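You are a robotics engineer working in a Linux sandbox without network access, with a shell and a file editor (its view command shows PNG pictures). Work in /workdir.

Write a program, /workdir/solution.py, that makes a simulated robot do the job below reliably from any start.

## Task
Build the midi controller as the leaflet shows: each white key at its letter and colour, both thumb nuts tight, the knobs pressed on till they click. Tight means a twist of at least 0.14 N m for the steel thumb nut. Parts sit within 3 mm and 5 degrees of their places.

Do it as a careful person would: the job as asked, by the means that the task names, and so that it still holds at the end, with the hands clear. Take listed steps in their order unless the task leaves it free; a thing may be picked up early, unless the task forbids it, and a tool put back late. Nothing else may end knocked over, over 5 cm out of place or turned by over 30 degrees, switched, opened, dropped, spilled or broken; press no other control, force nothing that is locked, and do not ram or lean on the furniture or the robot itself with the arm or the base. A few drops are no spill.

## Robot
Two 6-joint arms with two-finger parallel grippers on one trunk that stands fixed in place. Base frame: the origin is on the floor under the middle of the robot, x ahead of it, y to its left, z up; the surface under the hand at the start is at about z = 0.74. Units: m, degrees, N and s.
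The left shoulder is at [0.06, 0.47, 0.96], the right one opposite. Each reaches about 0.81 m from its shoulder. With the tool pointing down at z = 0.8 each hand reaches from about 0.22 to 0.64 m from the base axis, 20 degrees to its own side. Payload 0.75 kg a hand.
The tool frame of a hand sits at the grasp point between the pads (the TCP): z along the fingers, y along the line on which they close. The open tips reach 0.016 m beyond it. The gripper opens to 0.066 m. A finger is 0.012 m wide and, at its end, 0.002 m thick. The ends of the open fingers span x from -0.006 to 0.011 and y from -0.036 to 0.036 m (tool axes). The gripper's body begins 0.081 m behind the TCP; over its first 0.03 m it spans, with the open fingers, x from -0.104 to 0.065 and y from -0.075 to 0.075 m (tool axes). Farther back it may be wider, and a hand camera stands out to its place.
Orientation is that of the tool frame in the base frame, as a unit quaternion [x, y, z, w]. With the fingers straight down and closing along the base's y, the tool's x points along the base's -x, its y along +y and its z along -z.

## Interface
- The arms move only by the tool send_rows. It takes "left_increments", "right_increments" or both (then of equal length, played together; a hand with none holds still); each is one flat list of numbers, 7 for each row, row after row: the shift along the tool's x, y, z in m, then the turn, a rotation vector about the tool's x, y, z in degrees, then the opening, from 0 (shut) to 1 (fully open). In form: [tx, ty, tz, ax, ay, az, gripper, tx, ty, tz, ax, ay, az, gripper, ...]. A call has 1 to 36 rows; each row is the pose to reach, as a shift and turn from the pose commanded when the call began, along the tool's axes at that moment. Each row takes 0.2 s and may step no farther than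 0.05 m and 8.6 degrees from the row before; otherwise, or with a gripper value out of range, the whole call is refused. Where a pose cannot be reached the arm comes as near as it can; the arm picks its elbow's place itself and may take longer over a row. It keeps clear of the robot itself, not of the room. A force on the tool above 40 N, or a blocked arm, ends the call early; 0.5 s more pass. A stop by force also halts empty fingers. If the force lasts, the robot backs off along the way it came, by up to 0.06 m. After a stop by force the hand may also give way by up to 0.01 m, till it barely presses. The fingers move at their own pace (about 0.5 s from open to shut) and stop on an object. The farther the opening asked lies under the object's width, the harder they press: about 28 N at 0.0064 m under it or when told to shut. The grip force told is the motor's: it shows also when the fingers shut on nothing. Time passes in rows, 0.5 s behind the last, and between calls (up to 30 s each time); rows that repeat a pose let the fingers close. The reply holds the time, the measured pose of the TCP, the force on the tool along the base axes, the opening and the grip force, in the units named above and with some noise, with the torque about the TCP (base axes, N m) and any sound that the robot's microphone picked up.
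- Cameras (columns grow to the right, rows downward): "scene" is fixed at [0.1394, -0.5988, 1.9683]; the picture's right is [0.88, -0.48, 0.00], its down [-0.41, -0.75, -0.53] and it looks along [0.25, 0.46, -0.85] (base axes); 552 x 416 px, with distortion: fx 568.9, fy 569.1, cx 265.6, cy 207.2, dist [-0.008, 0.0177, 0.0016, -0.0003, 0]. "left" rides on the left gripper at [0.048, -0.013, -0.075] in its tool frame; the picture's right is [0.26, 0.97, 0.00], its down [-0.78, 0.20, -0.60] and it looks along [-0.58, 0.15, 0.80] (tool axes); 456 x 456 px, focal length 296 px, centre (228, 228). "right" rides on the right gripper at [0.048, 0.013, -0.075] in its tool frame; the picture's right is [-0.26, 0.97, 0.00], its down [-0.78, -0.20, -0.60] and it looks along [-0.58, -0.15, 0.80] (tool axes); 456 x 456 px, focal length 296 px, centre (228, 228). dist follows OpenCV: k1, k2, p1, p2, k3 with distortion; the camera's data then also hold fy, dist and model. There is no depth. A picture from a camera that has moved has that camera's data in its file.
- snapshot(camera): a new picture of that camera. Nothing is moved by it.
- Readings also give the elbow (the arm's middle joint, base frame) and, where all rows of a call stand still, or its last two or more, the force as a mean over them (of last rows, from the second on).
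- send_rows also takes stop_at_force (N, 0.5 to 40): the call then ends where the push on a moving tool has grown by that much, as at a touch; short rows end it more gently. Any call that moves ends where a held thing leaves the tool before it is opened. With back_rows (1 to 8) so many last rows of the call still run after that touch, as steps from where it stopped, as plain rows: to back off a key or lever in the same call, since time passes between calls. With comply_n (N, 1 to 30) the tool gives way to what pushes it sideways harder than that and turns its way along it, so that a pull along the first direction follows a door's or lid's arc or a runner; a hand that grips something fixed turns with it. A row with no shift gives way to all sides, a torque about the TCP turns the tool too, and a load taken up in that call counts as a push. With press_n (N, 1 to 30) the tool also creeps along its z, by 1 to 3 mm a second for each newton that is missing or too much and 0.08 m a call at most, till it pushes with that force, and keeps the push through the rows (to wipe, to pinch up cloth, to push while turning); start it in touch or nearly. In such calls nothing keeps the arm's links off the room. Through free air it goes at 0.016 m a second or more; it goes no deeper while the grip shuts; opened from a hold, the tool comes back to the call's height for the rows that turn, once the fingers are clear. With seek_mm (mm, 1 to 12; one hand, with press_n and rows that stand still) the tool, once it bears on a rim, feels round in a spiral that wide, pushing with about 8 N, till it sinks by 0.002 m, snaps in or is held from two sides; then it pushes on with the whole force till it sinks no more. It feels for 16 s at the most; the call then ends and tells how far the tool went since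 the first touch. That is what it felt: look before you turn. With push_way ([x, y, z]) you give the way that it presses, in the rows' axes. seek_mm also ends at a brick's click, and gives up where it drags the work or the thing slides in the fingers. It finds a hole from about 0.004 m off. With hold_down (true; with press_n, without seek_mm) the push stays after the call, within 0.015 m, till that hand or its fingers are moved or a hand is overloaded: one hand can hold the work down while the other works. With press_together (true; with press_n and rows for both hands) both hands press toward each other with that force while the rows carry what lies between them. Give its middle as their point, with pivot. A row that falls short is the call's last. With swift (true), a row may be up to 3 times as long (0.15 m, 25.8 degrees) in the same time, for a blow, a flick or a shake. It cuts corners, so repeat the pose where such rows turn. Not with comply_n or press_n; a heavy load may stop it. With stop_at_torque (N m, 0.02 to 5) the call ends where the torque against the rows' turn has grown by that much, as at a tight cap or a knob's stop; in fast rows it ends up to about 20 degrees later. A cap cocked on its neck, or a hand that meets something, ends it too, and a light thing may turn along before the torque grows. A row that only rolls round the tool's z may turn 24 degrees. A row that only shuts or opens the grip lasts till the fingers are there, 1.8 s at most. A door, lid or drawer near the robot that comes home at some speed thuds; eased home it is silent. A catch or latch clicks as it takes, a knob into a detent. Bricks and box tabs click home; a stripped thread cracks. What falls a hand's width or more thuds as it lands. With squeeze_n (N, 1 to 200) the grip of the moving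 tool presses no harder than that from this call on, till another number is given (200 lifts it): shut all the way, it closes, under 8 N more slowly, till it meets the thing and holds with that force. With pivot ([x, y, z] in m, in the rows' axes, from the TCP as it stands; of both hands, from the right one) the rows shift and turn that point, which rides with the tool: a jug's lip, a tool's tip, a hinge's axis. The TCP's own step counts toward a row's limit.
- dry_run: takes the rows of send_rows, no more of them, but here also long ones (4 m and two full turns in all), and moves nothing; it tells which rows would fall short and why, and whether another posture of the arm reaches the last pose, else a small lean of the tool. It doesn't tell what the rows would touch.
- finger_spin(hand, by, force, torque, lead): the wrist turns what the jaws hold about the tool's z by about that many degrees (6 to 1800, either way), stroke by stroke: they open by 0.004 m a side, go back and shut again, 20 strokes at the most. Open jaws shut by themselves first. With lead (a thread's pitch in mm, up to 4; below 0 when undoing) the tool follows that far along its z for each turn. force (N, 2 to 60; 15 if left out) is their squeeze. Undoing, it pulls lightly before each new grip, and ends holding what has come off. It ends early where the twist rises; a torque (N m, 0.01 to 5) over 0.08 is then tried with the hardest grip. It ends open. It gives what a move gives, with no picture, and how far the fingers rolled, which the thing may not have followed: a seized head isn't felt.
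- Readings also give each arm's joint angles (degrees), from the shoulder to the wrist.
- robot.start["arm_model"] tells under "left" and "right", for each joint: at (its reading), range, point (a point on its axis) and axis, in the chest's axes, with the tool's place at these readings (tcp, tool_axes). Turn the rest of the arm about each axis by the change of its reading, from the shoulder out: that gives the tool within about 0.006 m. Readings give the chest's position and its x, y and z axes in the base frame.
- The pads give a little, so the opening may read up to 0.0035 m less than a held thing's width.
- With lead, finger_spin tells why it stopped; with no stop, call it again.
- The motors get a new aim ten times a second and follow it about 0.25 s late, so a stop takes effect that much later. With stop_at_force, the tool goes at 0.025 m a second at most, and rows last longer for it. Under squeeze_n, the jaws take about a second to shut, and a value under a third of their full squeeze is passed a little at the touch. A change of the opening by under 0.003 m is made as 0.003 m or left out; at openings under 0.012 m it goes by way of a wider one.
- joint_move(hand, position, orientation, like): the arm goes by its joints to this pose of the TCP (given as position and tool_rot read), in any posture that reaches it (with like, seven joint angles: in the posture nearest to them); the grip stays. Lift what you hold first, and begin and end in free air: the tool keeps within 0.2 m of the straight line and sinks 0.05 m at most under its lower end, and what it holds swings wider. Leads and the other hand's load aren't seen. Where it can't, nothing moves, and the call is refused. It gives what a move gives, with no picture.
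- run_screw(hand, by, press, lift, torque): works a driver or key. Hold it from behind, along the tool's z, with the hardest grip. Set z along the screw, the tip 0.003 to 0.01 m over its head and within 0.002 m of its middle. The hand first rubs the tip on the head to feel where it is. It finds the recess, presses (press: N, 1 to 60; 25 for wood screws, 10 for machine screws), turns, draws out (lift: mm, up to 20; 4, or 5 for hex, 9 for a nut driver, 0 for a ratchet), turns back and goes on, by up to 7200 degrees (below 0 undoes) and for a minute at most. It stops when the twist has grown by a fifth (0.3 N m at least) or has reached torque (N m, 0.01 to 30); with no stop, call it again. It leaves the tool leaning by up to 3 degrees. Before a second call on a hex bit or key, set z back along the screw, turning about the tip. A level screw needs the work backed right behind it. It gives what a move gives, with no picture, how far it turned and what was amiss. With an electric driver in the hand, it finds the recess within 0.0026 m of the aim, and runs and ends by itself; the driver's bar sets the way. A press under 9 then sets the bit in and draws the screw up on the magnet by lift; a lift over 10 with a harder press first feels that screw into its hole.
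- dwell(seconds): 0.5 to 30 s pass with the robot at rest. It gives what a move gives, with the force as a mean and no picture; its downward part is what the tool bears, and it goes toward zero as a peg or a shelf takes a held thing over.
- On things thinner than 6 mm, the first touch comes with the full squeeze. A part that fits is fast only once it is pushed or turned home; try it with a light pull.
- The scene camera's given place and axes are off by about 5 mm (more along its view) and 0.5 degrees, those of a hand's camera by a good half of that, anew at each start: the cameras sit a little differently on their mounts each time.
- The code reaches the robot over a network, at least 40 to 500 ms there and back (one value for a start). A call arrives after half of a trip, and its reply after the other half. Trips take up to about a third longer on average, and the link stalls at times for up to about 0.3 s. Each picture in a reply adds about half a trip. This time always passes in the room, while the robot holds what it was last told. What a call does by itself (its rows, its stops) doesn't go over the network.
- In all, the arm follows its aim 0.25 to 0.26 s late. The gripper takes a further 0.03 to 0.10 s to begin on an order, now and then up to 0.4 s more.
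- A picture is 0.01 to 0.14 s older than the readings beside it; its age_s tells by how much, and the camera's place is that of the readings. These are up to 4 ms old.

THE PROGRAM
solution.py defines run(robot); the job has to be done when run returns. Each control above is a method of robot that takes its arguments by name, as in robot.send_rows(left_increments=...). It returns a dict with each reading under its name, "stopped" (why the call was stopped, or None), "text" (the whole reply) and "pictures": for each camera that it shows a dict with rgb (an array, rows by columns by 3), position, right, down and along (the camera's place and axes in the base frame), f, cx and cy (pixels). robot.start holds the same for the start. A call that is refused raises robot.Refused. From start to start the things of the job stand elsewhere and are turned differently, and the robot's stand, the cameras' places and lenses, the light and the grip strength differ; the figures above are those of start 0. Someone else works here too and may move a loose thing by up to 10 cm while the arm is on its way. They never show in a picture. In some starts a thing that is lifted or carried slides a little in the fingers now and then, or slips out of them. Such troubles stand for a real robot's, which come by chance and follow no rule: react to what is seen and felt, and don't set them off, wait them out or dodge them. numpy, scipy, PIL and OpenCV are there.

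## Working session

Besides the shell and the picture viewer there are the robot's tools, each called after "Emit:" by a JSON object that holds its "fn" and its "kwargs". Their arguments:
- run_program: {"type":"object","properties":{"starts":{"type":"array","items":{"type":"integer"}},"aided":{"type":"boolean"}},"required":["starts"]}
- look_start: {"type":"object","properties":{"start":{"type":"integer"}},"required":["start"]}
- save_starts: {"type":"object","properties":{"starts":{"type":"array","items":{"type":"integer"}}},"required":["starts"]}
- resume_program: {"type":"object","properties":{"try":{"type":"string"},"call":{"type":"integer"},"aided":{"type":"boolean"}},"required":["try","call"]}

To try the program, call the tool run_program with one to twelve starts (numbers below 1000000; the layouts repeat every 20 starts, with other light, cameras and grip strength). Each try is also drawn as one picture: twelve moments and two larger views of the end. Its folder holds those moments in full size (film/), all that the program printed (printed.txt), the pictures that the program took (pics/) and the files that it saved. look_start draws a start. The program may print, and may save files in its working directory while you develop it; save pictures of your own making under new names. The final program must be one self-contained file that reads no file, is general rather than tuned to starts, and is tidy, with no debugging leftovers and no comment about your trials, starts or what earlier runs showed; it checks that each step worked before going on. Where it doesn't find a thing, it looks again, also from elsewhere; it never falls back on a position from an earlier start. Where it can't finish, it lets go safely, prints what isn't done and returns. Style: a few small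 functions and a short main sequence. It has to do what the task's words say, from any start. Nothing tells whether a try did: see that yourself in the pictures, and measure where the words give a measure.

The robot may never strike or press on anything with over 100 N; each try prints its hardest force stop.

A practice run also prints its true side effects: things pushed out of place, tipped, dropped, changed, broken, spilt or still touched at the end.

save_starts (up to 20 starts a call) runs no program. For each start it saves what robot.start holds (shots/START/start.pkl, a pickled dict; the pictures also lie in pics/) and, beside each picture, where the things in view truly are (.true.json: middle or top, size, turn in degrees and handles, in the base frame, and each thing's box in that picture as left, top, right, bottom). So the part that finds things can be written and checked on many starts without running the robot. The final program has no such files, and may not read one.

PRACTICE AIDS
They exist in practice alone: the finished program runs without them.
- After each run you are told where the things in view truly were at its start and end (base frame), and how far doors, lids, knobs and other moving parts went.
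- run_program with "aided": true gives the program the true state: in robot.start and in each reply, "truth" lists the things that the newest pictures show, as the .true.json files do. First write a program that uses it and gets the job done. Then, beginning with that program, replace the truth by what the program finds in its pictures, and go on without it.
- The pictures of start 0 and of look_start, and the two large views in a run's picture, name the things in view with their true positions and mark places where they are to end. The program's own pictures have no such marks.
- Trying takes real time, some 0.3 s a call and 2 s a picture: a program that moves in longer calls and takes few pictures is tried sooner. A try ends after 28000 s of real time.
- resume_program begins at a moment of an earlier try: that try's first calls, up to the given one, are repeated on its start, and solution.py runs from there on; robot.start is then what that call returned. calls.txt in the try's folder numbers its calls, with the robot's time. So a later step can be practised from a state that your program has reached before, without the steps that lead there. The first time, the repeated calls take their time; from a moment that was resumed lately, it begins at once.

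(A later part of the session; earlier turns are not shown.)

```bash
cd /workdir; cat src/e_arm.py
```

```text
# ---------------------------------------------------------------- the arms

# How far the joints' zero points, the camera's mount and the arm's base may be from their nominal values.
ERROR_SPREAD = np.array([0.01, 1, 1, 4, 2, 3, 2, 2, 5, 0.3, 0.3, 0.3, 30, 30, 2, 0.5, 0.5, 6])
JOINT_LOW, JOINT_HIGH = np.array([-120, -60, -30, -85, 8, -170]), np.array([120, 100, 150, 85, 118, 170])
FULL_OPENING, FULL_STRETCH = 66.0, 601.0
STIFFNESS = np.array([1.4, 1.4, 1.4, 2.5, 2.5, 2.5])  # N m for each degree that a joint is off its aim


class Stuck(Exception):
    """The job cannot go on."""


class Mishap(Exception):
    """A step did not go as planned."""


def vector(values):
    return [float(v) for v in np.ravel(values)]


def reading_pose(reply, side):
    return pose(Rotation.from_quat(reply[side + '_tool_rot']).as_matrix(), np.array(reply[side + '_position']) * 1000)


def camera_pose(picture):
    axes = np.array([picture['right'], picture['down'], picture['along']]).T
    return pose(Rotation.from_matrix(axes).as_matrix(), np.array(picture['position']) * 1000)


def friction(q):
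    """Where the joints come to rest against their aims: a droop under gravity, give or take the friction."""
    out = (UPPER * np.sin(np.radians(q[1] + CRANK)) + FORE * np.sin(np.radians(q[1] + q[2]))) / 580
    return np.array([0, 1.35 * out, 0.4, 0, 0, 0]), np.array([0.3, 0.3 + 0.5 * out, 0.35, 0.1, 0.1, 0.25])


class Arm:
    """One arm. Poses are true ones: the readings are corrected by what calibration has found."""

    def __init__(self, robot, side):
        self.robot, self.side = robot, side
        self.nominal_mount = shift(48.2, 12.75 * SIGN[side], -74.6) @ turn('z', 14.85 * SIGN[side] - 90) @ turn('x', 36.68) @ turn('z', 180)
        self.camera_bias = (camera_pose(robot.start['pictures'][side]) - reading_pose(robot.start, side) @ self.nominal_mount)[:3, 3]
        self.base, self.mount, self.zero = self.corrections(np.zeros(18))
        self.margin, self.mat_colour = 14, np.array([85.0, 90.0, 73.0])
        self.grip, self.parked = FULL_OPENING, False
        self.held = self.gripped = self.in_hand = self.width = None
        self.note(robot.start, lost=True)

    def corrections(self, error):
        at = pose(at=shoulder(self.side))
        return at @ step(error[12:]) @ inv(at), self.nominal_mount @ step(error[6:12]), error[:6]

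    def note(self, reply, lost=False):
        self.reply, read = reply, reading_pose(reply, self.side)
        self.q = inverse(self.side, read)
        self.opening = reply[self.side + '_gripper_width'] * 1000
        self.force = np.array(reply[self.side + '_contact_force'])
        trace(self, 'reply', self.q)  # DEV
        if lost or reply.get('stopped'):
            self.commanded, self.planned, self.synced = read, self.q, False
        if reply.get('stopped') and not lost:
            raise Mishap(reply['stopped'])

    def tool(self, q=None):
        return self.base @ forward(self.side, (self.q if q is None else q) + self.zero)

    def joints(self, T):
        return inverse(self.side, inv(self.base) @ T) - self.zero

    def reaches(self, T, spare=0):
        q, T = self.joints(T), inv(self.base) @ T
        return (stretch(self.side, T) < FULL_STRETCH - spare and (q > JOINT_LOW).all() and (q < JOINT_HIGH).all()
                and (T[0, 3] > 400 or not TRUNK.contains(apply(T, hand_shape(30).skin), 8).any()))

    def send(self, aims, **options):
        """Plays joint aims as rows."""
        for k in range(0, len(aims), 16):
            poses = [forward(self.side, q) for q in aims[k:k + 16]]
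            rows = [np.r_[gap(self.commanded, T) / (1000, 1000, 1000, 1, 1, 1), self.grip / FULL_OPENING] for T in poses]
            self.commanded = poses[-1]
            self.note(self.robot.send_rows(**{self.side + '_increments': vector(rows)}, **options))

    def aim(self, q):
        """The aim that brings the joints to q from where they were last headed, against droop and friction."""
        droop, drag = friction(q)
        moved = q - self.planned
        self.planned = q
        aim = q - droop + drag * np.sign(moved) * (abs(moved) > 0.02)
        aim[2] = max(aim[2], CRANK + 9)
        return aim

    def follow(self, path, rest=0, **options):
        """Goes through the joint positions of path, in rows short enough for the robot, and stands for rest rows."""
        aims, last = [], inverse(self.side, self.commanded)
        for q in path:
            aim = self.aim(q)
            d = gap(forward(self.side, last), forward(self.side, aim))
            n = int(max(norm(d[:3]) / 42, norm(d[3:]) / 7.8)) + 1
            aims += [last + (aim - last) * (i + 1) / n for i in range(n)]
            last = aim
        self.send(aims + [last] * rest, **options)

        self.grip = min(opening, FULL_OPENING)
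        self.follow([], rest=3)

    def glide(self, T):
        """One joint move to T, which is steadier than rows and makes the commanded pose known again."""
        self.commanded = forward(self.side, self.aim(self.joints(T)))
        self.synced = True
        self.note(self.robot.joint_move(hand=self.side, position=vector(self.commanded[:3, 3] / 1000), like=self.reply[self.side + '_joint angles'],
                                        orientation=vector(Rotation.from_matrix(self.commanded[:3, :3]).as_quat())))

    def settle(self, goal, points, tolerance):
        """Comes down on goal from a short run-up till these points of the tool are over their places. Returns the aim for that."""
        aim = goal
        for attempt in range(12):
            self.glide(self.tool(self.joints(shift(z=12) @ aim) + (0.6, 0, 0, 0, 0, 0)))
            self.glide(aim)
            miss = apply(self.tool(), points) - apply(goal, points)
            if norm(miss * (1, 1, 0.3)).max() < tolerance * (1 + attempt / 10):
                break
            aim = aim @ step(gap(self.tool(), goal) * (0.5 if attempt else 0.9))
        log('settle', attempt, miss.ravel())  # DEV
        return shift(z=-miss[:, 2].mean()) @ aim

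    def line(self, goal, stride=15, start=None):
        start = self.tool(self.planned) if start is None else start
        d = gap(start, goal)
        n = int(max(norm(d[:3]) / stride, norm(d[3:]) / 6)) + 1
        return [self.joints(start @ step(d * (i + 1) / n)) for i in range(n)]

    def raised(self, T, floor):
        """T, lifted till the hand and what it holds are above floor, and drawn in if that is out of reach."""
        points = HAND_POINTS if self.held is None else np.r_[HAND_POINTS, apply(self.in_hand, self.held.corners)]
        T = shift(z=max(0, floor - apply(T, points)[:, 2].min())) @ T
        inward = unit((shoulder(self.side) - T[:3, 3] + HAND * T[:3, 2]) * (1, 1, 0))
        return pose(at=inward * 1.1 * max(0, stretch(self.side, inv(self.base) @ T) - FULL_STRETCH)) @ T

    def travel(self, goal, floor=MAT_Z + 85):
        """Goes up, over at a height that clears the kit, and down to goal."""
        self.parked = False
        if not self.synced:
            self.follow(self.line(self.raised(self.tool(), floor), 30))
            self.glide(self.tool(self.planned))
        start, end = self.raised(self.tool(self.planned), floor), self.raised(goal, floor)
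        a, b = self.joints(start), self.joints(end)
        n = int(abs((b - a) / (3.5, 4, 5, 7, 7, 7.3)).max()) + 1
        over = [self.joints(self.raised(self.tool(a + (b - a) * (i + 1) / n), floor)) for i in range(n)]
        self.follow(self.line(start, 30) + over + self.line(goal, 25, end), rest=2)

    def rise(self, height):
        self.follow(self.line(shift(z=height) @ self.tool(), 8, self.tool()))

    def push(self, T, force):
        """Aims so far beyond T that the soft joints press straight down there with this force."""
        q = self.joints(T)
        levers = np.array([self.tool(q + dq)[2, 3] - T[2, 3] for dq in np.eye(6)]) * 0.18 / np.pi
        self.follow(np.linspace(self.planned, q - force * levers / STIFFNESS, 4)[1:], rest=2)

    def take(self, part, in_hand):
        self.held, self.width, self.gripped, self.in_hand = part, self.opening, in_hand, in_hand

    def empty(self):
        """Whether the fingers have lost what they held."""
        return abs(self.opening - self.width) > 3.6

    def park(self):
        if not self.parked:
            self.travel(shift(230, -430 * SIGN[self.side], 930) @ DOWN, MAT_Z + 120)
        self.parked = True

    def look(self):
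        picture = self.robot.snapshot(camera=self.side)['pictures'][self.side]
        q = inverse(self.side, pose(at=-self.camera_bias) @ camera_pose(picture) @ inv(self.nominal_mount))
        view = View(picture['rgb'], self.tool(q) @ self.mount, finger_mask(self.mount, self.opening, self.margin))
        view.q, view.tool, view.arm = q, self.tool(q), self
        trace(self, 'look', q)  # DEV
        return view


@functools.cache
def hand_shape(opening):
    s = Shape()
    for side in (-1, 1):
        def slab(x0, x1, thickness, z):
            return lifted(rect(x0, x1, side * opening / 2, side * (opening / 2 + thickness)), z)
        s.hull(np.r_[slab(-2.8, 7.5, 2, 16.5), slab(-24, 20.6, 28, -45)])
        s.hull(np.r_[slab(-24, 28, 28, -45), slab(-32, 32, 42, -81)])
    s.block(rect(-104, 65, -75, 75), -130, -81)
    s.block(rect(30, 68, -35, 35), -90, -73)
    return s


def trunk_shape():
    s = Shape()
    s.block(rect(0, 172, -700, 700), 700, 832)
    for side in SIGN:
        s.block(circle(*shoulder(side)[:2], 112, 8), 830, 870)
    return s


TRUNK = trunk_shape()
HAND_POINTS = np.array([(x, y, -81) for x in (-104, 65) for y in (-75, 75)] + [(x, y, 16) for x in (-3, 8) for y in (-35, 35)])


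def viewpoints(arm, target, distance, floor, rolls=range(0, 360, 30)):
    """Poses that show target where the fingers leave the picture free, each with its look's slant from the vertical."""
    ray = arm.mount[:3, :3] @ unit((0, -0.3, 1))
    upright = pose(Rotation.align_vectors([(0, 0, 1)], [ray])[0].as_matrix()) @ pose(at=-arm.mount[:3, 3] - distance * ray)
    found = []
    for slant, azimuth in [(0, 0)] + list(itertools.product((10, 20, 30, 40, 50), range(0, 360, 20))):
        lean = pose(at=target) @ turn('z', azimuth) @ turn('y', slant) @ turn('z', -azimuth)
        for roll in rolls:
            T = lean @ turn('z', roll) @ DOWN @ upright
            if apply(T, HAND_POINTS)[:, 2].min() > floor and arm.reaches(T, 11):
                found.append((slant, T))
    return found
```

```bash
cd /workdir; cat src/f_find.py
```

```text
# ---------------------------------------------------------------- finding things

# Hues against the mat: log(red / green) and log(blue / green).
HUES = {'mat': (0, 0), 'grey': (0.12, 0.11), 'wood': (0.32, -0.29), 'cheek': (0.38, -0.05), 'felt': (1.3, 0.15),
        'blue': (-0.16, 0.32), 'orange': (0.72, -1.05), 'green': (-0.7, -0.6)}
CELL = 2.0
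GRID = np.dstack(np.meshgrid(np.arange(180, 800, CELL), np.arange(-700, 700, CELL), indexing='ij'))


def tint(view):
    """The picture as two hues and a brightness, all against the mat's colour."""
    if view.tints is None:
        logs = np.log((cv2.GaussianBlur(view.rgb, (0, 0), 1.0) + 4) / (view.arm.mat_colour + 4))
        view.tints = np.dstack([logs[..., 0] - logs[..., 1], logs[..., 2] - logs[..., 1], logs.mean(2)]).astype(np.float32)
    return view.tints


def colour_masks(tints):
    nearest = norm(tints[..., None, :2] - np.array(list(HUES.values()), np.float32)).argmin(-1)
    masks = {name: nearest == k for k, name in enumerate(HUES)}
    masks['bare'] = masks['mat'] | masks['wood'] | masks['cheek']
    masks['mat'] = masks['mat'] & (tints[..., 2] > -0.7)
    masks['white'] = masks['grey'] & (tints[..., 2] > 0.2)
    masks['dark'] = masks['grey'] & (tints[..., 2] < 0.1) | (tints[..., 2] < -0.85)
    masks['black'] = masks['dark'] | masks['grey'] & (tints[..., 2] < 0.85)
    masks['strip'] = masks['grey'] & (tints[..., 2] > -0.4) | masks['green']
    masks['table'] = (masks['wood'] | masks['cheek']) & (tints[..., 2] > -0.7)
    masks['steel'] = masks['grey'] & (tints[..., 2] > -1.1)
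    masks['orange'] = masks['orange'] | (tints[..., 0] > 0.45) & (tints[..., 1] < -0.45)
    return masks


def floor_plan(views, z):
    """Colour masks of the table from above at height z, each spot from the view that shows it most steeply."""
    points = lifted(GRID.reshape(-1, 2), z)
    tints, best = np.zeros((len(points), 3), np.float32), np.full(len(points), 0.55)
    for view in views:
        steep = unit(view.camera[:3, 3] - points)[:, 2] * view.shows(points)
        uv = pixel(apply(inv(view.camera), points)).reshape(GRID.shape)
        better = steep > best
        tints[better], best[better] = view.colours(uv, tint(view)).reshape(-1, 3)[better], steep[better]
    seen = (best > 0.55).reshape(GRID.shape[:2])
    return {name: mask & seen for name, mask in colour_masks(tints.reshape(seen.shape + (3,))).items()} | {'seen': seen}


def stencil(length, width, yaw):
    r = int(np.hypot(length, width) / 2 / CELL) + 6
    x, y = np.meshgrid(*[np.arange(-r, r + 1) * CELL] * 2, indexing='ij')
    c, s = np.cos(np.radians(yaw)), np.sin(np.radians(yaw))
    return np.maximum(abs(c * x + s * y) - length / 2, abs(c * y - s * x) - width / 2)


def bars(mask, clutter, length, width, count):
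    """Level poses of the patches in mask that look most like a bar of that size without clutter round it, best first."""
    best, angle = np.zeros(mask.shape, np.float32), np.zeros(mask.shape)
    for yaw in np.arange(0, 180, np.clip(600 / length, 4, 45)):
        outside = stencil(length, width, yaw)
        core, rim = outside <= 0, (outside > 5) & (outside < 12)
        score = cv2.filter2D(mask.astype(np.float32), -1, core / core.sum()) - cv2.filter2D(clutter.astype(np.float32), -1, rim / rim.sum())
        angle[score > best] = yaw
        best = np.maximum(best, score)
    found = []
    while len(found) < count and best.max() > 0.2:
        i = np.unravel_index(best.argmax(), best.shape)
        found.append(shift(*GRID[i]) @ turn('z', angle[i]))
        local = abs((GRID - GRID[i]) @ found[-1][:2, :2])
        best[(local[..., 0] < 0.6 * length + 4) & (local[..., 1] < 0.6 * width + 6)] = 0
    return found


def best_views(views, points, others, count):
    """The views that show these points best: whole, near and from above."""
    def worth(view):
        to = view.camera[:3, 3] - points.mean(0)
        return view.shows(points, others).mean() ** 2 * (0.3 + unit(to)[2]) / norm(to)
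    near = [(worth(view), k) for k, view in enumerate(views) if norm(view.camera[:3, 3] - points.mean(0)) < 480]
    return [views[k] for value, k in sorted(near, reverse=True)[:count] if value > 0.25 * max(near)[0] > 0]


def tints_at(views, points, others):
    found = [view.colours(pixel(apply(inv(view.camera), points))[None], tint(view))[0][view.shows(points, others)] for view in views]
    return np.vstack(found)


def colour_match(part, T, views, others):
    """How well the colours agree with the part at T, from 0 to 1; a white key's label has to be its own."""
    tints = tints_at(views, apply(T, part.inside), others)
    if not len(tints):
        return 0
    match = min(1, colour_masks(tints)['grey' if part.kind == 'white' else part.colour].mean() / (0.4 if part.kind == 'nut' else 0.75))
    around = apply(T, part.middle + (part.corners - part.middle) * (1 + 18 / np.ptp(part.corners, axis=0)))
    around = tints_at(views, lifted(np.r_[around, (around + np.roll(around, 1, 0)) / 2][:, :2], around[:, 2].min() + 9), [*others, (part.shape, T)])
    if len(around) > 10:
        match *= min(1, colour_masks(around)['bare'].mean() / 0.45)
    if part.kind == 'strip':
        board = tints_at(views, apply(T, [(x, y, 2) for x in range(-85, 86, 10) for y in (-8.7, 8.7)]), others)
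        match *= len(board) and np.mean(board[:, 0] < -0.15) > 0.3
    if part.kind == 'white':
        match *= np.percentile(tints[:, 2], 75) > 0.2
        label = tints_at(views, apply(T, [(x, y, 15) for x in (-61, -58, -55) for y in (-4.4, 4.4)]), others) if T[2, 2] > 0.7 else ()
        if len(label) > 2:
            hue = unit(np.median(label[:, :2], 0) - HUES['grey'])
            match *= 1 if hue @ unit(np.subtract(WHITE_KEYS[part.name[:-4]][1], HUES['grey'])) > 0.87 else 0.3
    return match


def refine(part, views, T, others, span=8, swing=8):
    """Fits the part near T. The result's score tells how surely it is there."""
    views = best_views(views, apply(T, part.inside), others, 3)
    if not views:
        return Fit(T)
    T = slide(views[0], part.shape, T, span, 0.1 if part.round else swing, others)
    found = fit(views, part.shape, T, T, (8, 8, 8, 12, 6 + 6 * part.round, 8), others, (7, 4, 3, 2))
    found.score = found.share * min(1, found.count / 40) * colour_match(part, found.T, views, others)
    return found


def resting(part, rest, ground):
    """The part turned by rest, with its middle over the origin and its lowest point at height ground."""
    return shift(*-apply(rest, part.middle)[:2], ground - apply(rest, part.corners)[:, 2].min()) @ rest


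def identify(part, views, spots, others, ground):
    """The best fit of the part at these level spots. An unusual way of lying has to fit clearly better."""
    best = Fit(None)
    for rests, odds in RESTS[part.round]:
        if best.score > 0.85 * odds:
            break
        for spot, rest in itertools.product(spots, rests):
            for yaw in (0,) if part.round and abs(rest[2, 2]) > 0.99 else (0, 180):
                found = refine(part, views, spot @ turn('z', yaw) @ resting(part, rest, ground[tuple(cells(spot[:2, 3]))]), others)
                found.score *= odds
                best = max(best, found, key=lambda f: f.score)
    return best


def search(part, views, plan, others, ground):
    """The best fit of the part on the table. Behind the mat, among the things that are no part of the kit, it has to fit better."""
    vacant = heights(others, 3) == 0
    mask = plan[part.colour] & vacant & (cv2.dilate(ground, np.ones((5, 5))) > 0)
    clutter = ~plan['bare'] & vacant & ((ground > 0) | ~plan['dark'])
    back = apply(inv(others[0][1]), lifted(GRID.reshape(-1, 2), MAT_Z))[:, 0].reshape(ground.shape) > 170
    length, width, _ = np.ptp(part.corners, axis=0) * {'nut': 0.7, 'white': (1, 0.75, 1), 'strip': (1, 0.75, 1)}.get(part.kind, (1, 1.1, 1))
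    best = Fit(None)
    for zone, odds in ((~back, 1), (back, 0.7)):
        if best.score < 0.85 * odds:
            spots = bars(mask & zone, clutter, length, width, 10 if part.kind == 'white' else 6)
            found = identify(part, views, spots, others, np.maximum(ground, TABLE_Z))
            found.score *= odds
            best = max(best, found, key=lambda f: f.score)
    return best


def cells(points):
    return np.clip(((points[..., :2] - GRID[0, 0]) / CELL).round().astype(int), 0, np.array(GRID.shape[:2]) - 1)


def heights(things, margin=0):
    """The tops of these (shape, pose) pairs on the plan's grid; zero where there is none."""
    top = np.zeros(GRID.shape[:2], np.float32)
    blocks = [apply(T, corners) for shape, T in things for corners in shape.corners]
    for corners in sorted(blocks, key=lambda corners: corners[:, 2].max()):
        hull = cv2.convexHull(cells(corners)[:, ::-1].astype(np.int32))
        cv2.fillConvexPoly(top, hull, float(corners[:, 2].max()))
        if margin:
            cv2.polylines(top, [hull], True, float(corners[:, 2].max()), int(2 * margin / CELL))
    return top


def ground_plan(views):
    """Heights of the table and the mat on the plan's grid; zero where there is no table."""
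    def solid(name, z):
        return cv2.morphologyEx(floor_plan(views, z)[name].astype(np.uint8), cv2.MORPH_OPEN, np.ones((5, 5), np.uint8))
    labels, stats = cv2.connectedComponentsWithStats(cv2.dilate(solid('mat', MAT_Z), np.ones((3, 3), np.uint8)))[1:3]
    large = np.isin(labels, 1 + np.flatnonzero(stats[1:, cv2.CC_STAT_AREA] > 0.2 * stats[1:, cv2.CC_STAT_AREA].max()))
    box = cv2.boxPoints(cv2.minAreaRect(np.argwhere(large)[:, ::-1].astype(np.int32))).round().astype(np.int32)
    mat = cv2.fillConvexPoly(np.zeros(large.shape, np.uint8), box, 1)
    table = cv2.morphologyEx(solid('table', TABLE_Z) | mat, cv2.MORPH_CLOSE, np.ones((21, 21), np.uint8))
    return np.where(mat, MAT_Z, table * TABLE_Z).astype(np.float32)


def spot_case(view, shape=CASE):
    """Finds the case in one picture by a wooden cheek, wherever it stands."""
    best = Fit(None)
    cheek = floor_plan([view], MAT_Z + 32)['cheek']
    for dy, bar, yaw, side in itertools.product((0, -22, 22, -44, 44), bars(cheek, cheek, 165, 26, 3), (0, 180), (-1, 1)):
        T = shift(z=MAT_Z) @ bar @ turn('z', yaw) @ shift(4.5, STUD_Y * side + dy)
        found = fit([view], shape, slide(view, shape, T, 24, 9), T, (30, 30, 20, 6, 6, 8), (), (14, 8, 5, 3, 2))
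        if found.count > 150 and found.share > best.share:
            best = found
        if best.share > 0.72:
            break
    return best if best.share > 0.55 else None


# ---------------------------------------------------------------- calibration


def solve_errors(arm, sightings, case):
    def misses(error):
        base, mount, zero = arm.corrections(error)
        return np.r_[np.hstack([weight @ gap(seen, inv(base @ forward(arm.side, q + zero) @ mount) @ case)
                                for q, seen, weight in sightings]), error / ERROR_SPREAD]
    solved = least_squares(misses, np.zeros(18), loss='soft_l1', f_scale=2, x_scale=ERROR_SPREAD)
    arm.base, arm.mount, arm.zero = arm.corrections(solved.x)
    arm.error = solved.x  # DEV
    return np.sqrt(np.mean(solved.fun ** 2))


def sighting(view, found):
    spread = np.linalg.inv(found.info + 1e-3 * np.eye(6)) + np.diag([0.1, 0.1, 0.1, 0.03, 0.03, 0.03]) ** 2
    return view.q, inv(view.camera) @ found.T, np.linalg.cholesky(np.linalg.inv(spread)).T


def mat_colour(view, case):
    """The mat's colour: its brightness beside the case, and its hue as it follows from the case's grey hinge bed."""
    def median(points):
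        return np.median(view.colours(pixel(apply(inv(view.camera) @ case, points))[None])[0][view.shows(apply(case, points))], axis=0)
    ring = median(lifted([(x, y) for x in range(-115, 111, 10) for y in range(-135, 136, 10) if abs(x + 5) > 95 or abs(y) > 130], 0))
    bed = (median(lifted([(54, y) for y in range(-85, 86, 2)], 19.4)) + 4) / np.exp([HUES['grey'][0], 0, HUES['grey'][1]])
    return bed / bed.mean() * (ring.mean() + 4) - 4


def first_sight(arm):
    for x, y in ((510, 30), (510, -100), (510, 200), (380, 30), (510, 380), (380, 250)):
        poses = viewpoints(arm, (x, -y * SIGN[arm.side], MAT_Z), 340, MAT_Z + 150, rolls=(0,))
        if poses:
            arm.travel(min(poses, key=lambda p: p[0])[1], MAT_Z + 150)
            view = arm.look()
            found = spot_case(view)
            if found:
                return view, found
    raise Stuck('the case is not to be seen')


def calibrate(arm, case=None):
    """Looks at the case with the wrist in many postures and solves for the arm's errors. Returns the case's pose."""
    view, found = first_sight(arm)
    if case is None:
        case = shift(*found.T[:2, 3], MAT_Z) @ turn('z', heading(found.T))
    sightings, colours = [sighting(view, found)], []
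    solve_errors(arm, sightings, case)
    for k, roll in enumerate((0, 35, 70, 105, 60, 10, -35, -70, -110, -150, -175, -190)):
        poses = viewpoints(arm, case[:3, 3] + (0, 0, 20), (250, 215)[k % 2], MAT_Z + 100, rolls=(-roll * SIGN[arm.side],))
        if not poses:
            continue
        arm.travel(min(poses, key=lambda p: p[0] / 100 + p[1][:2, 2] @ (np.cos(2.4 * k), np.sin(2.4 * k)))[1], MAT_Z + 100)
        view = arm.look()
        found = fit([view], CASE, slide(view, CASE, case, 20 if len(sightings) < 5 else 8, 4), case, (20, 20, 20, 4, 4, 4), (), (12, 6, 3, 2))
        log(k, arm.q.round(), round(found.share, 2), int(found.count), gap(case, found.T).round(1))  # DEV
        if found.share > 0.65 and found.count > 150:
            sightings.append(sighting(view, found))
            colours.append(mat_colour(view, found.T))
            misfit = solve_errors(arm, sightings[len(sightings) > 3:], case)
    log('calibrated', len(sightings), round(misfit, 2), arm.error.round(1))  # DEV
    arm.mat_colour, arm.margin = np.nanmedian(colours, 0), 6
    return case


def look_down(arm, target, distance=280, rolls=(0,)):
    """A picture of target from as straight above as the arm can get, if it can."""
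    poses = viewpoints(arm, target, distance, MAT_Z + distance / 2, rolls)
    if not poses:
        return []
    arm.grip = 0 if arm.held else FULL_OPENING
    arm.travel(min(poses, key=lambda p: p[0] + max(0, p[1][0, 3] - 520))[1], MAT_Z + distance / 2)
    return [arm.look()]


def survey(arm, home, offset=0):
    """Pictures of the arm's half of the table."""
    spots = [(x, y) for x, way in ((30, 1), (-110, -1), (-240, 1)) for y in (20, 230, 440)[::way]]
    return [view for x, y in spots for view in look_down(arm, home[:3, 3] + (x + offset, -(y + 1.5 * offset) * SIGN[arm.side], 0))]
```

```bash
cd /workdir; cat src/g_bench.py
```

```text
# ---------------------------------------------------------------- what is known of the table


class Bench:
    def __init__(self, robot):
        self.robot, self.arms, self.parts = robot, [Arm(robot, side) for side in SIGN], kit()
        self.case = self.home = self.ground = None
        self.bare = np.zeros(GRID.shape[:2], bool)

    def others(self, part=None):
        """The case with what is in it, then the parts that lie about, all but this part."""
        parts = [p for p in self.parts if p is not part and all(p is not arm.held for arm in self.arms)]
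        return [(assembly(tuple(p for p in parts if p.seated)), self.case)] + [(p.shape, p.T) for p in parts if not p.seated and p.T is not None]

    def clear(self, shape, T, part=None, margin=1.0):
        """Whether the shape at T keeps off the ground and off everything but part."""
        skin = apply(T, shape.skin)
        ground = np.min([self.ground[tuple(cells(skin[:, :2] + doubt).T)] for doubt in circle(0, 0, 10, 4)], axis=0)
        return ((skin[:, 2] > ground + margin).all()
                and not any(shape.touches(other, inv(T) @ at, margin) for other, at in self.others(part)))

    def partner(self, arm):
        return self.arms[1 - self.arms.index(arm)]

    def use(self, arm):
        self.partner(arm).park()
        return arm

    def nearest_arm(self, point):
        return self.use(min(self.arms, key=lambda arm: norm(apply(arm.base, shoulder(arm.side)) - point)))

    def map(self, views):
        """The plan of the table in these views; notes where it is bare."""
        plan = floor_plan(views, MAT_Z + 10)
        bare = np.where(self.ground == MAT_Z, plan['mat'], plan['table'] & (self.ground > 0))
        self.bare = np.where(plan['seen'], bare, self.bare)
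        return plan

    def vacate(self, part):
        """Notes as bare the place that the part leaves, unless it lay on something."""
        corners = apply(part.T, part.corners)
        if corners[:, 2].min() < MAT_Z + 4:
            self.bare |= heights([(part.shape, part.T)], 8) > 0

    def spot(self, part, views, plan):
        found = search(part, views, plan, self.others(part), self.ground)
        log('spot', part.name, round(found.score, 2), None if found.T is None else (found.T[:3, 3], found.T[:3, 2]))  # DEV
        part.T = levelled(part, found.T) if found.score > 0.45 else None

    def survey(self, offset=0):
        """Looks over the whole table for all the parts that are not in the case."""
        views = []
        for arm in self.arms:
            if self.home is None or arm.margin > 6:
                self.case = self.home = calibrate(self.use(arm), self.home)
            views += survey(self.use(arm), self.home, offset)
        if self.ground is None:
            self.ground = ground_plan(views)
        plan = self.map(views)
        loose = [part for part in self.parts if not part.seated]
        for part in loose:
            part.T = None
        for part in sorted(loose, key=lambda part: -np.ptp(part.corners, axis=0)[0]):
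            self.spot(part, views, plan)
        save('survey%d' % offset, dict(case=self.case, views=[pack(v) for v in views]))  # DEV

    def find(self, part):
        """Looks for the part again: near where it was, then all over the table."""
        if part.T is not None:
            last = np.r_[part.T[:2, 3], MAT_Z]
            arm = self.nearest_arm(last)
            views = look_down(arm, last + (20, 0, 0), 300) + look_down(arm, last - (60, 0, 0), 260)
            self.spot(part, views, self.map(views))
        for offset in (25, -25):
            if part.T is None:
                self.survey(offset)
        if part.T is None:
            raise Stuck(f'the {part.name} is not to be found')


# ---------------------------------------------------------------- choosing grips


def strain(stretches, spare=14):
    """The cost of reaching this far, with so much of the arm's length kept for corrections."""
    return np.where(stretches < FULL_STRETCH - spare, np.maximum(stretches - 545, 0) ** 2 / 1500, np.inf)


def stance(bench, arm, part, tool, width, T, drop=0, spare=14):
    """The best way to have the tool (in the part's frame) on the part at T, or up to drop over it: the cost and the part's pose."""
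    def cost(U):
        return strain(stretch(arm.side, inv(arm.base) @ U), spare) + 8 * U[2, 1] ** 2 + (arm.joints(U)[5] / 400) ** 2
    ways = [(cost(T @ S @ tool), T @ S) for S in part.turns if (T @ S @ tool)[2, 2] < -0.55]
    for price, way in sorted(ways, key=lambda way: way[0]):
        if price < 8 and arm.reaches(way @ tool):
            for z in np.arange(0, drop + 0.1, 1.0):
                if bench.clear(hand_shape(round(width + 7)), shift(z=z) @ way @ tool, part):
                    return price + 0.05 * z, shift(z=z) @ way
    return np.inf, None


def holds(bench, part, T, drop=0):
    """The cost of each arm and grip that can hold the part at T."""
    costs = {(arm, grip): stance(bench, arm, part, grip.T, grip.width, T, drop)[0] + grip.cost / 2 for arm in bench.arms for grip in part.grips}
    return {hold: cost for hold, cost in costs.items() if np.isfinite(cost)}


def free_spots(bench, part, rest):
    """Poses in which the part, turned by rest, would lie on bare, even ground with room round it."""
    taken, (length, width, _) = heights(bench.others(part), 2) > 0, np.ptp(part.corners, axis=0)
    bare = cv2.morphologyEx(bench.bare.astype(np.uint8), cv2.MORPH_CLOSE, np.ones((2, 2), np.uint8)) > 0
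    if part.T is not None and apply(part.T, part.corners)[:, 2].min() < MAT_Z + 4:
        bare |= heights([(part.shape, part.T)], 4) > 0
    spots, margin = [], 4 if rest[2, 2] > 0.9 else 25
    for yaw, z in itertools.product(range(0, 360, 15 if not part.round else 360 if rest[2, 2] > 0.9 else 45), (MAT_Z, TABLE_Z)):
        room, foot = stencil(length, width + 8, yaw) < 5, stencil(0.7 * length + 2 * margin, width + 2 * margin, yaw) < 0
        free = cv2.erode((~taken & (bare | (bench.ground < z))).astype(np.uint8), room.astype(np.uint8), borderValue=0)
        free &= cv2.erode((bench.ground == z).astype(np.uint8), foot.astype(np.uint8), borderValue=0)
        free &= cv2.erode((bench.ground <= z).astype(np.uint8), room.astype(np.uint8))
        lying = turn('z', yaw) @ resting(part, rest, z)
        spots += [shift(x, y) @ lying for x, y in GRID[::4, ::4][free[::4, ::4] > 0]]
    return np.array(spots).reshape(-1, 4, 4)


def reach_costs(part, spots, options):
    """For each spot, what each of the options (arm and grip, with a cost of its own) would cost there, going by reach alone."""
    costs = np.full((len(spots), len(options)), np.inf)
    for k, ((arm, grip), cost) in enumerate(options.items()):
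        for tool in (S @ grip.T for S in part.turns):
            if (spots[0] @ tool)[2, 2] < -0.55 and abs(spots[0] @ tool)[2, 1] < 0.2:
                stretches = norm(spots[:, :3] @ tool @ (0, 0, -HAND, 1) - apply(arm.base, shoulder(arm.side)))
                costs[:, k] = np.minimum(costs[:, k], cost + strain(stretches + 2))
    return costs


def stopover(bench, part, stages, liking, rest=np.eye(4)):
    """A free spot that suits one hold of each stage, and the hold of the first stage for it."""
    spots = free_spots(bench, part, rest)
    if not len(spots) or not all(stages):
        return None
    costs = [reach_costs(part, spots, options) for options in stages]
    total = sum(c.min(1) for c in costs) + liking(spots[:, :3, 3])
    for radius in range(18, 120, 2):
        k = total.argmin()
        if not np.isfinite(total[k]):
            break
        chosen = [next((hold for hold in (list(options)[i] for i in np.argsort(c[k])[:40] if np.isfinite(c[k, i]))
                        if stance(bench, hold[0], part, hold[1].T, hold[1].width + 4, spots[k])[1] is not None), None)
                  for options, c in zip(stages, costs)]
        if all(chosen):
            return *chosen[0], spots[k]
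        total[(norm(spots[:, :3, 3] - spots[k, :3, 3]) < radius) & (spots[:, :3, 1] @ spots[k, :3, 1] > 0.93)] = np.inf
    return None


def lay_down(bench, part, takes):
    """A move that lays a round part on its side where a hand can then stand it up."""
    onward = {(arm, grip): grip.cost for arm in bench.arms for grip in part.grips if grip.upright}
    return stopover(bench, part, [takes, onward], lambda at: norm(at[:, :2] - (370, 0)) / 100, turn('y', 90))


def meeting(bench, giver, part, tool, width):
    """A pose of the part in the air where the other hand can take it by its top from the giver, and that hand's grip."""
    taker = bench.partner(giver)
    for grip in sorted((grip for grip in part.grips if grip.upright), key=lambda grip: abs(grip.T[:3, 2] @ tool[:3, 2]) + grip.cost / 4):
        other, a, b = grip.T, tool[:3, 2], grip.T[:3, 2]
        if abs(a @ b) < 0.45 and not hand_shape(round(width)).touches(hand_shape(round(grip.width + 7)), inv(tool) @ other, 7):
            turned = pose(Rotation.align_vectors([(0, 0, -1), (0, SIGN[giver.side], 0)], [a + b, a - b])[0].as_matrix())
            T = shift(350, 0, MAT_Z + 100) @ turned @ pose(at=-(tool + other)[:3, 3] / 2)
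            T = shift(z=max(0, MAT_Z + 75 - apply(T, part.corners)[:, 2].min())) @ T
            if giver.reaches(T @ tool, 10) and taker.reaches(T @ other, 10):
                return T, other, grip.width
    return None


def plan_move(bench, part):
    """The next move on the part's way to its seat: the arm, the grip and the goal, which is the seat, a spot on the table
    where it changes grips, or the other hand."""
    takes = holds(bench, part, part.T)
    puts = {hold: cost for hold, cost in holds(bench, part, bench.case @ part.seat, part.drop).items() if hold[1].upright}
    if not puts:
        raise Stuck(f'the place of the {part.name} is out of reach')
    for slack in (1, np.inf) if part.round else (np.inf,):
        good = {hold: cost for hold, cost in puts.items() if cost < min(puts.values()) + slack}
        direct = [hold for hold in takes if hold in good]
        if direct:
            return *min(direct, key=lambda hold: takes[hold] + good[hold]), 'seat'
        move = stopover(bench, part, [takes, good], lambda at: norm(at - bench.case[:3, 3]) / 200)
        if move:
            return move
    if part.round:
        return lay_down(bench, part, takes)
    return next(((arm, grip, 'hand') for arm, grip in sorted(takes, key=takes.get) if meeting(bench, arm, part, grip.T, grip.width)), None)


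def plan_aside(bench, part, case):
    """The move that takes the part to one side of the table, if possible to where it is handy for the case at that pose."""
    def liking(at):
        return abs(abs(at[:, 1]) - 370) / 40 + abs(at[:, 0] - 420) / 100
    takes = holds(bench, part, part.T)
    return stopover(bench, part, [takes, holds(bench, part, case @ part.seat)], liking) or stopover(bench, part, [takes], liking)
```

```bash
cd /workdir; cat src/h_hands.py
```

```text
# ---------------------------------------------------------------- taking and placing

PADS = shift(2.4, 0, 12)
HELD_SPREAD = np.array([2, 0.4, 2, 0.7, 3, 0.5])
TIPS = [(2.4, -10, 16.5), (2.4, 10, 16.5)]


def above(tool, height):
    """The tool raised by height, in the plane between its fingers."""
    return tool @ pose(at=height * unit(tool[2, :3] * (1, 0, 1)))


def behind(tool, distance):
    return tool @ shift(z=-distance)


def vantage(goal):
    """A pose from which the camera shows what the fingers would have at goal."""
    return behind(above(goal, 40), 30)


def see_case(bench, views, part=None):
    """Corrects the case's pose by views of it. Returns whether it was there."""
    (shape, T), *others = bench.others(part)
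    view = views[-1]
    if part is not None:
        others.append((part.shape, view.tool @ view.arm.in_hand if part is view.arm.held else part.T))
    level, best = shift(*T[:2, 3], MAT_Z) @ turn('z', heading(T)), Fit(None)
    for span in (0, 12):
        if best.share < 0.65:
            start = slide(view, shape, level, span, 4, others) if span else level
            best = max(best, fit(views, shape, start, level, (5, 5, 1.5, 0.4, 0.4, 2), others, (10, 5, 3, 2)), key=lambda f: f.share)
    log('  case', round(best.share, 2), int(best.count), None if best.T is None else (gap(T, best.T), round(best.T[2, 3] - MAT_Z, 1)))  # DEV
    if best.share > 0.42 and best.count > 25:
        bench.case = best.T
    return bench.case is best.T


def see_pin(bench, view, part):
    """Shifts the case so that the stud or shaft for the held part is just where the view shows it."""
    tip, held = bench.case @ part.seat @ shift(z=part.entry), [(part.shape, view.tool @ view.arm.in_hand)]
    fits = [fit([view], PINS[part.kind], tip @ shift(x, y), tip, (2, 2, 0.05, 0.05, 0.05, 0.05), held, (4, 3, 2)) for x, y in circle(0, 0, 1, 4)]
    found = max(fits, key=lambda found: found.share)
    log('  pin', round(found.share, 2), int(found.count), gap(tip, found.T)[:2])  # DEV
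    if found.share > 0.5:
        bench.case = pose(at=(found.T - tip)[:3, 3]) @ bench.case


def locate_case(bench, arm, part=None):
    """Looks for the case from above."""
    for dy in (0, 100, -100):
        for view in look_down(arm, bench.case[:3, 3] + (0, dy, 0), 300):
            if see_case(bench, [view], part):
                return
            bench.case = getattr(spot_case(view, bench.others(part)[0][0]), 'T', bench.case)
            if see_case(bench, [view], part):
                return
    raise Stuck('the case is not to be seen')


def see_held(view):
    """Corrects the pose of the held part, which the pads leave free to slide and to pivot between them."""
    arm, best = view.arm, Fit(None)
    if arm.empty():
        raise Mishap(f'the {arm.held.name} is no longer in the fingers')
    for slip in sorted(itertools.product((0, -5, 5), (0, -5, 5), (0, -7, 7)), key=norm):
        start = view.tool @ PADS @ shift(slip[0], 0, slip[1]) @ turn('y', slip[2]) @ inv(PADS) @ arm.gripped
        found = fit([view], arm.held.shape, start, start, HELD_SPREAD, (), (8, 5, 3, 2), inv(arm.gripped) @ PADS)
        found.score = found.share - 0.025 * norm(slip)
        best = max(best, found, key=lambda f: f.score)
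        if best.share > 0.62:
            break
    if best.share > 0.4:
        arm.in_hand = inv(view.tool) @ best.T
    moved = gap(PADS, arm.in_hand @ inv(arm.gripped) @ PADS)
    log('  held', round(best.share, 2), int(best.count), moved, 'w', round(arm.opening, 1))  # DEV
    if norm(moved / HELD_SPREAD) > 2:
        arm.gripped = arm.in_hand
    return view.tool @ arm.in_hand


def levelled(part, T):
    """T without the slight roll or lean that a fit leaves in a thing which lies flat."""
    middle = pose(at=apply(T, part.middle))
    if part.round:
        lean = np.degrees(np.arccos(T[2, 2].clip(-1, 1)))
        flat = 90 * round(lean / 90)
        lean = flat if abs(lean - flat) < 17 else lean
        return middle @ turn('z', np.degrees(np.arctan2(T[1, 2], T[0, 2]))) @ turn('y', lean) @ pose(at=-part.middle)
    now = T[:3, min((1, 2), key=lambda k: abs(T[2, k]))]
    if abs(now[2]) > 0.1:
        return T
    return middle @ pose(Rotation.align_vectors([now * (1, 1, 0)], [now])[0].as_matrix()) @ inv(middle) @ T


def see_part(bench, view, part):
    """Fits the part near where it is thought to be."""
    others = bench.others(part)
    spread = ((6, 6, 2, 3, 2) if part.T[2, 2] > 0.7 else (5, 5, 5, 5, 5)) + (0.01 if part.round else 6,)
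    fits = [fit([view], part.shape, T, part.T, spread, others, (8, 4, 3, 2)) for T in (part.T, slide(view, part.shape, part.T, 8, 0.1 if part.round else 6, others))]
    found = max(fits, key=lambda found: found.share)
    found.score = found.share * min(1, found.count / 15) * colour_match(part, found.T, [view], others)
    log('  part', part.name, round(found.score, 2), round(found.share, 2), int(found.count), gap(part.T, found.T))  # DEV
    return found


def close_on(arm, goal, width, way=above):
    """Brings the fingers round something of this width at goal and shuts them."""
    arm.grip = width + 7
    arm.follow(arm.line(way(goal, 32)), rest=1)
    arm.glide(way(arm.settle(way(goal, 16), TIPS, 1.2), -16))
    arm.set_grip(0)
    log('  grip', round(arm.opening, 1), gap(goal, arm.tool()))  # DEV
    if abs(arm.opening - width) > 3.6:
        arm.set_grip(width + 7)
        arm.follow(arm.line(way(goal, 32)))
        raise Mishap('the fingers missed')


def pinched(arm, T, tool):
    """Where in the hand a part is that lay at T and was to be gripped by tool: the jaws centre it, but leave the rest."""
    return PADS @ inv(tool @ PADS @ step(gap(tool @ PADS, inv(T) @ arm.tool() @ PADS) * (1, 0, 1, 0, 1, 0)))


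def fetch(bench, arm, part, grip):
    part.T = stance(bench, arm, part, grip.T, grip.width, part.T)[1]
    arm.grip = FULL_OPENING
    arm.travel(vantage(part.T @ grip.T))
    view = arm.look()
    found = see_part(bench, view, part)
    shot(view, [(part.shape, found.T)], 'fetch ' + part.name)  # DEV
    if found.score < 0.35:
        raise Mishap(f'the {part.name} is not where it was')
    part.T = min((levelled(part, found.T) @ S for S in part.turns), key=lambda T: norm(gap(part.T, T)[3:]))
    close_on(arm, shift(z=-2 * (part.kind == 'strip')) @ part.T @ grip.T, grip.width)
    arm.take(part, pinched(arm, part.T, grip.T))
    bench.vacate(part)
    arm.rise(35)


def let_go(arm, way=above):
    """Opens the fingers a little and takes them away to where the camera shows the part."""
    tool, arm.held = arm.tool(), None
    arm.set_grip(arm.opening + 7)
    arm.glide(way(tool, 20))
    arm.grip = FULL_OPENING
    arm.follow(arm.line(behind(way(tool, 40), 30)), rest=2)


def set_down(bench, arm, spot):
    part = arm.held
    spot = stance(bench, arm, part, inv(arm.in_hand), arm.width, spot, 6, 0)[1]
    if spot is None:
        raise Mishap(f'the {part.name} cannot be put down as it is held')
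    arm.travel(shift(z=35) @ spot @ inv(arm.in_hand))
    see_held(arm.look())
    arm.glide(shift(z=-8.5) @ arm.settle(shift(z=8) @ spot @ inv(arm.in_hand), TIPS, 2.5))
    part.T = spot
    let_go(arm)
    view = arm.look()
    found = see_part(bench, view, part)
    shot(view, [(part.shape, found.T)], 'down ' + part.name)  # DEV
    if found.score < 0.45:
        raise Mishap(f'the {part.name} is not where it was put')
    part.T = levelled(part, found.T)


def hand_over(bench, giver):
    """Passes the held part to the other hand, which takes it by its top."""
    part, taker = giver.held, bench.partner(giver)
    plan = meeting(bench, giver, part, inv(giver.in_hand), giver.width)
    if plan is None:
        raise Stuck(f'there is no way to put the {part.name} down')
    T, tool, width = plan
    giver.travel(T @ inv(giver.in_hand), MAT_Z + 70)
    T = see_held(giver.look())
    taker.grip = width + 25
    taker.travel(behind(T @ tool, 55), MAT_Z + 70)
    view, hand = taker.look(), [(hand_shape(round(giver.width)), giver.tool())]
    found = max((fit([view], part.shape, T @ shift(x, y), T, (4, 4, 3, 2, 2, 2), hand) for x in (0, -5, 5) for y in (0, -4, 4)), key=lambda f: f.share)
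    log('  handover', round(found.share, 2), int(found.count), gap(T, found.T))  # DEV
    shot(view, [(part.shape, found.T)], 'hand ' + part.name)  # DEV
    T = found.T if found.share > 0.5 else T
    close_on(taker, T @ tool, width, behind)
    taker.take(part, pinched(taker, T, tool))
    let_go(giver, behind)
    giver.park()


def way_in(bench, arm, part):
    """The part's poses in the case's frame from just over its pins down to where it is let go."""
    end = stance(bench, arm, part, inv(arm.in_hand), arm.width, bench.case @ part.seat, part.drop + 3, 0)[1]
    if end is None:
        raise Mishap(f'the {part.name} cannot be put in as it is held')
    end = inv(bench.case) @ end
    seat = shift(z=part.seat[2, 3] - end[2, 3]) @ end
    end = shift(z=max(end[2, 3] - seat[2, 3], part.proud - 1)) @ seat
    if part.kind != 'strip':
        return [shift(z=part.entry + z) @ seat for z in (2.5, -2.5)] + [end]
    low = min((-1, 1), key=lambda s: stretch(arm.side, bench.case @ seat @ turn('y', 12 * s) @ inv(arm.in_hand)))
    ways = [[seat @ shift(0.5 * s * (tilt > 5), 0, z + 94 * np.sin(np.radians(tilt))) @ turn('y', tilt * s)
             for tilt, z in ((12, 16), (12, 3), (9, 2), (6, 2), (3, 2))] + [end] for s in (low, -low)]
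    return next((way for way in ways if bench.clear(hand_shape(round(arm.width)), bench.case @ way[1] @ inv(arm.in_hand), part)), ways[0])


def lower_in(bench, arm, part, offset):
    """Lines the held part up over its seat and lowers it. Returns whether it went down."""
    over = bench.case @ way_in(bench, arm, part)[0] @ inv(arm.in_hand)
    arm.travel(behind(over, 35) if part.round else shift(z=22) @ over, MAT_Z + 75)
    for again in (False,) if part.round else (False, True):
        view = arm.look()
        see_held(view)
        if not see_case(bench, [view], part):
            shot(view, [bench.others(part)[0], (part.shape, view.tool @ arm.in_hand)], 'LOST ' + part.name)  # DEV
            locate_case(bench, arm, part)
            return False
        if part.round:
            see_pin(bench, view, part)
        way = [bench.case @ shift(*offset) @ T for T in way_in(bench, arm, part)]
        holes = apply(arm.in_hand, part.holes)
        miss = apply(view.tool, holes) - apply(way[0], part.holes)
        log('  miss', miss.ravel())  # DEV
        shot(view, [bench.others(part)[0], (part.shape, view.tool @ arm.in_hand)] + ([(PINS[part.kind], bench.case @ part.seat @ shift(z=part.entry))] if part.round else []), 'hover ' + part.name)  # DEV
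        if not again or norm(miss * (1, 1, 0.3)).max() > 0.7:
            aim = arm.settle(way[0] @ inv(arm.in_hand), holes, 0.55)
    trim = aim @ arm.in_hand @ inv(way[0])
    for T in way[1:]:
        arm.glide(pose(at=apply(trim, way[0][:3, 3]) - way[0][:3, 3]) @ pose(trim[:3, :3] @ T[:3, :3], T[:3, 3]) @ inv(arm.in_hand))
        log('  sink', (apply(arm.tool(), holes) - apply(T, part.holes)).ravel(), arm.force)  # DEV
    view = arm.look()
    miss = apply(see_held(view), part.holes) - apply(way[-1], part.holes)
    log('  end', miss.ravel(), 'drop', (inv(bench.case) @ way[-1])[2, 3] - part.seat[2, 3])  # DEV
    shot(view, [bench.others(part)[0], (part.shape, view.tool @ arm.in_hand)], 'end ' + part.name)  # DEV
    return miss[:, 2].max() < 4.5 - part.proud / 5


def install(bench, arm):
    part = arm.held
    for offset in [(0, 0), (0, 0), *circle(0, 0, 1.2, 6)[[3, 0, 2, 5, 4, 1]]][:8 if part.round else 4]:
        if lower_in(bench, arm, part, offset):
            break
        arm.rise(15)
    else:
        raise Mishap(f'the {part.name} does not go down')
    part.T = arm.tool() @ arm.in_hand
    let_go(arm)
    inspect(bench, arm, part)


def inspect(bench, arm, part):
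    """Sees whether the part is in its seat, and else where it is."""
    views = [arm.look()]
    for again in (False, True):
        if again:
            views += look_down(arm, apply(part.T, part.middle), 190)
        see_case(bench, views[-1:], part)
        seat = bench.case @ part.seat
        start = seat @ shift(z=part.proud)
        play = 1.5 if part.kind == 'strip' else 0.7
        found = fit(views[-1:], part.shape, start, start, (0.7, play, 5, 1.5, 0.5 if part.round else 3, 0.5), bench.others(part), (8, 5, 3, 2))
        miss = apply(inv(seat) @ found.T, part.holes) - part.holes
        part.seated = found.share > 0.5 and found.count > 12 and abs(miss[:, :2]).max() < 2.2 and miss[:, 2].max() < 2.5 + part.proud
        log('  seated', part.seated, round(found.share, 2), int(found.count), miss.ravel())  # DEV
        shot(views[-1], [bench.others(part)[0], (part.shape, found.T)], 'in ' + part.name)  # DEV
        if part.seated:
            part.T = found.T
            return
    fits = [refine(part, views, T, bench.others(part)) for T in (part.T, found.T)]
    part.T = max(fits, key=lambda found: found.score).T
    log('  lies', [round(found.score, 2) for found in fits], gap(seat, part.T))  # DEV
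```

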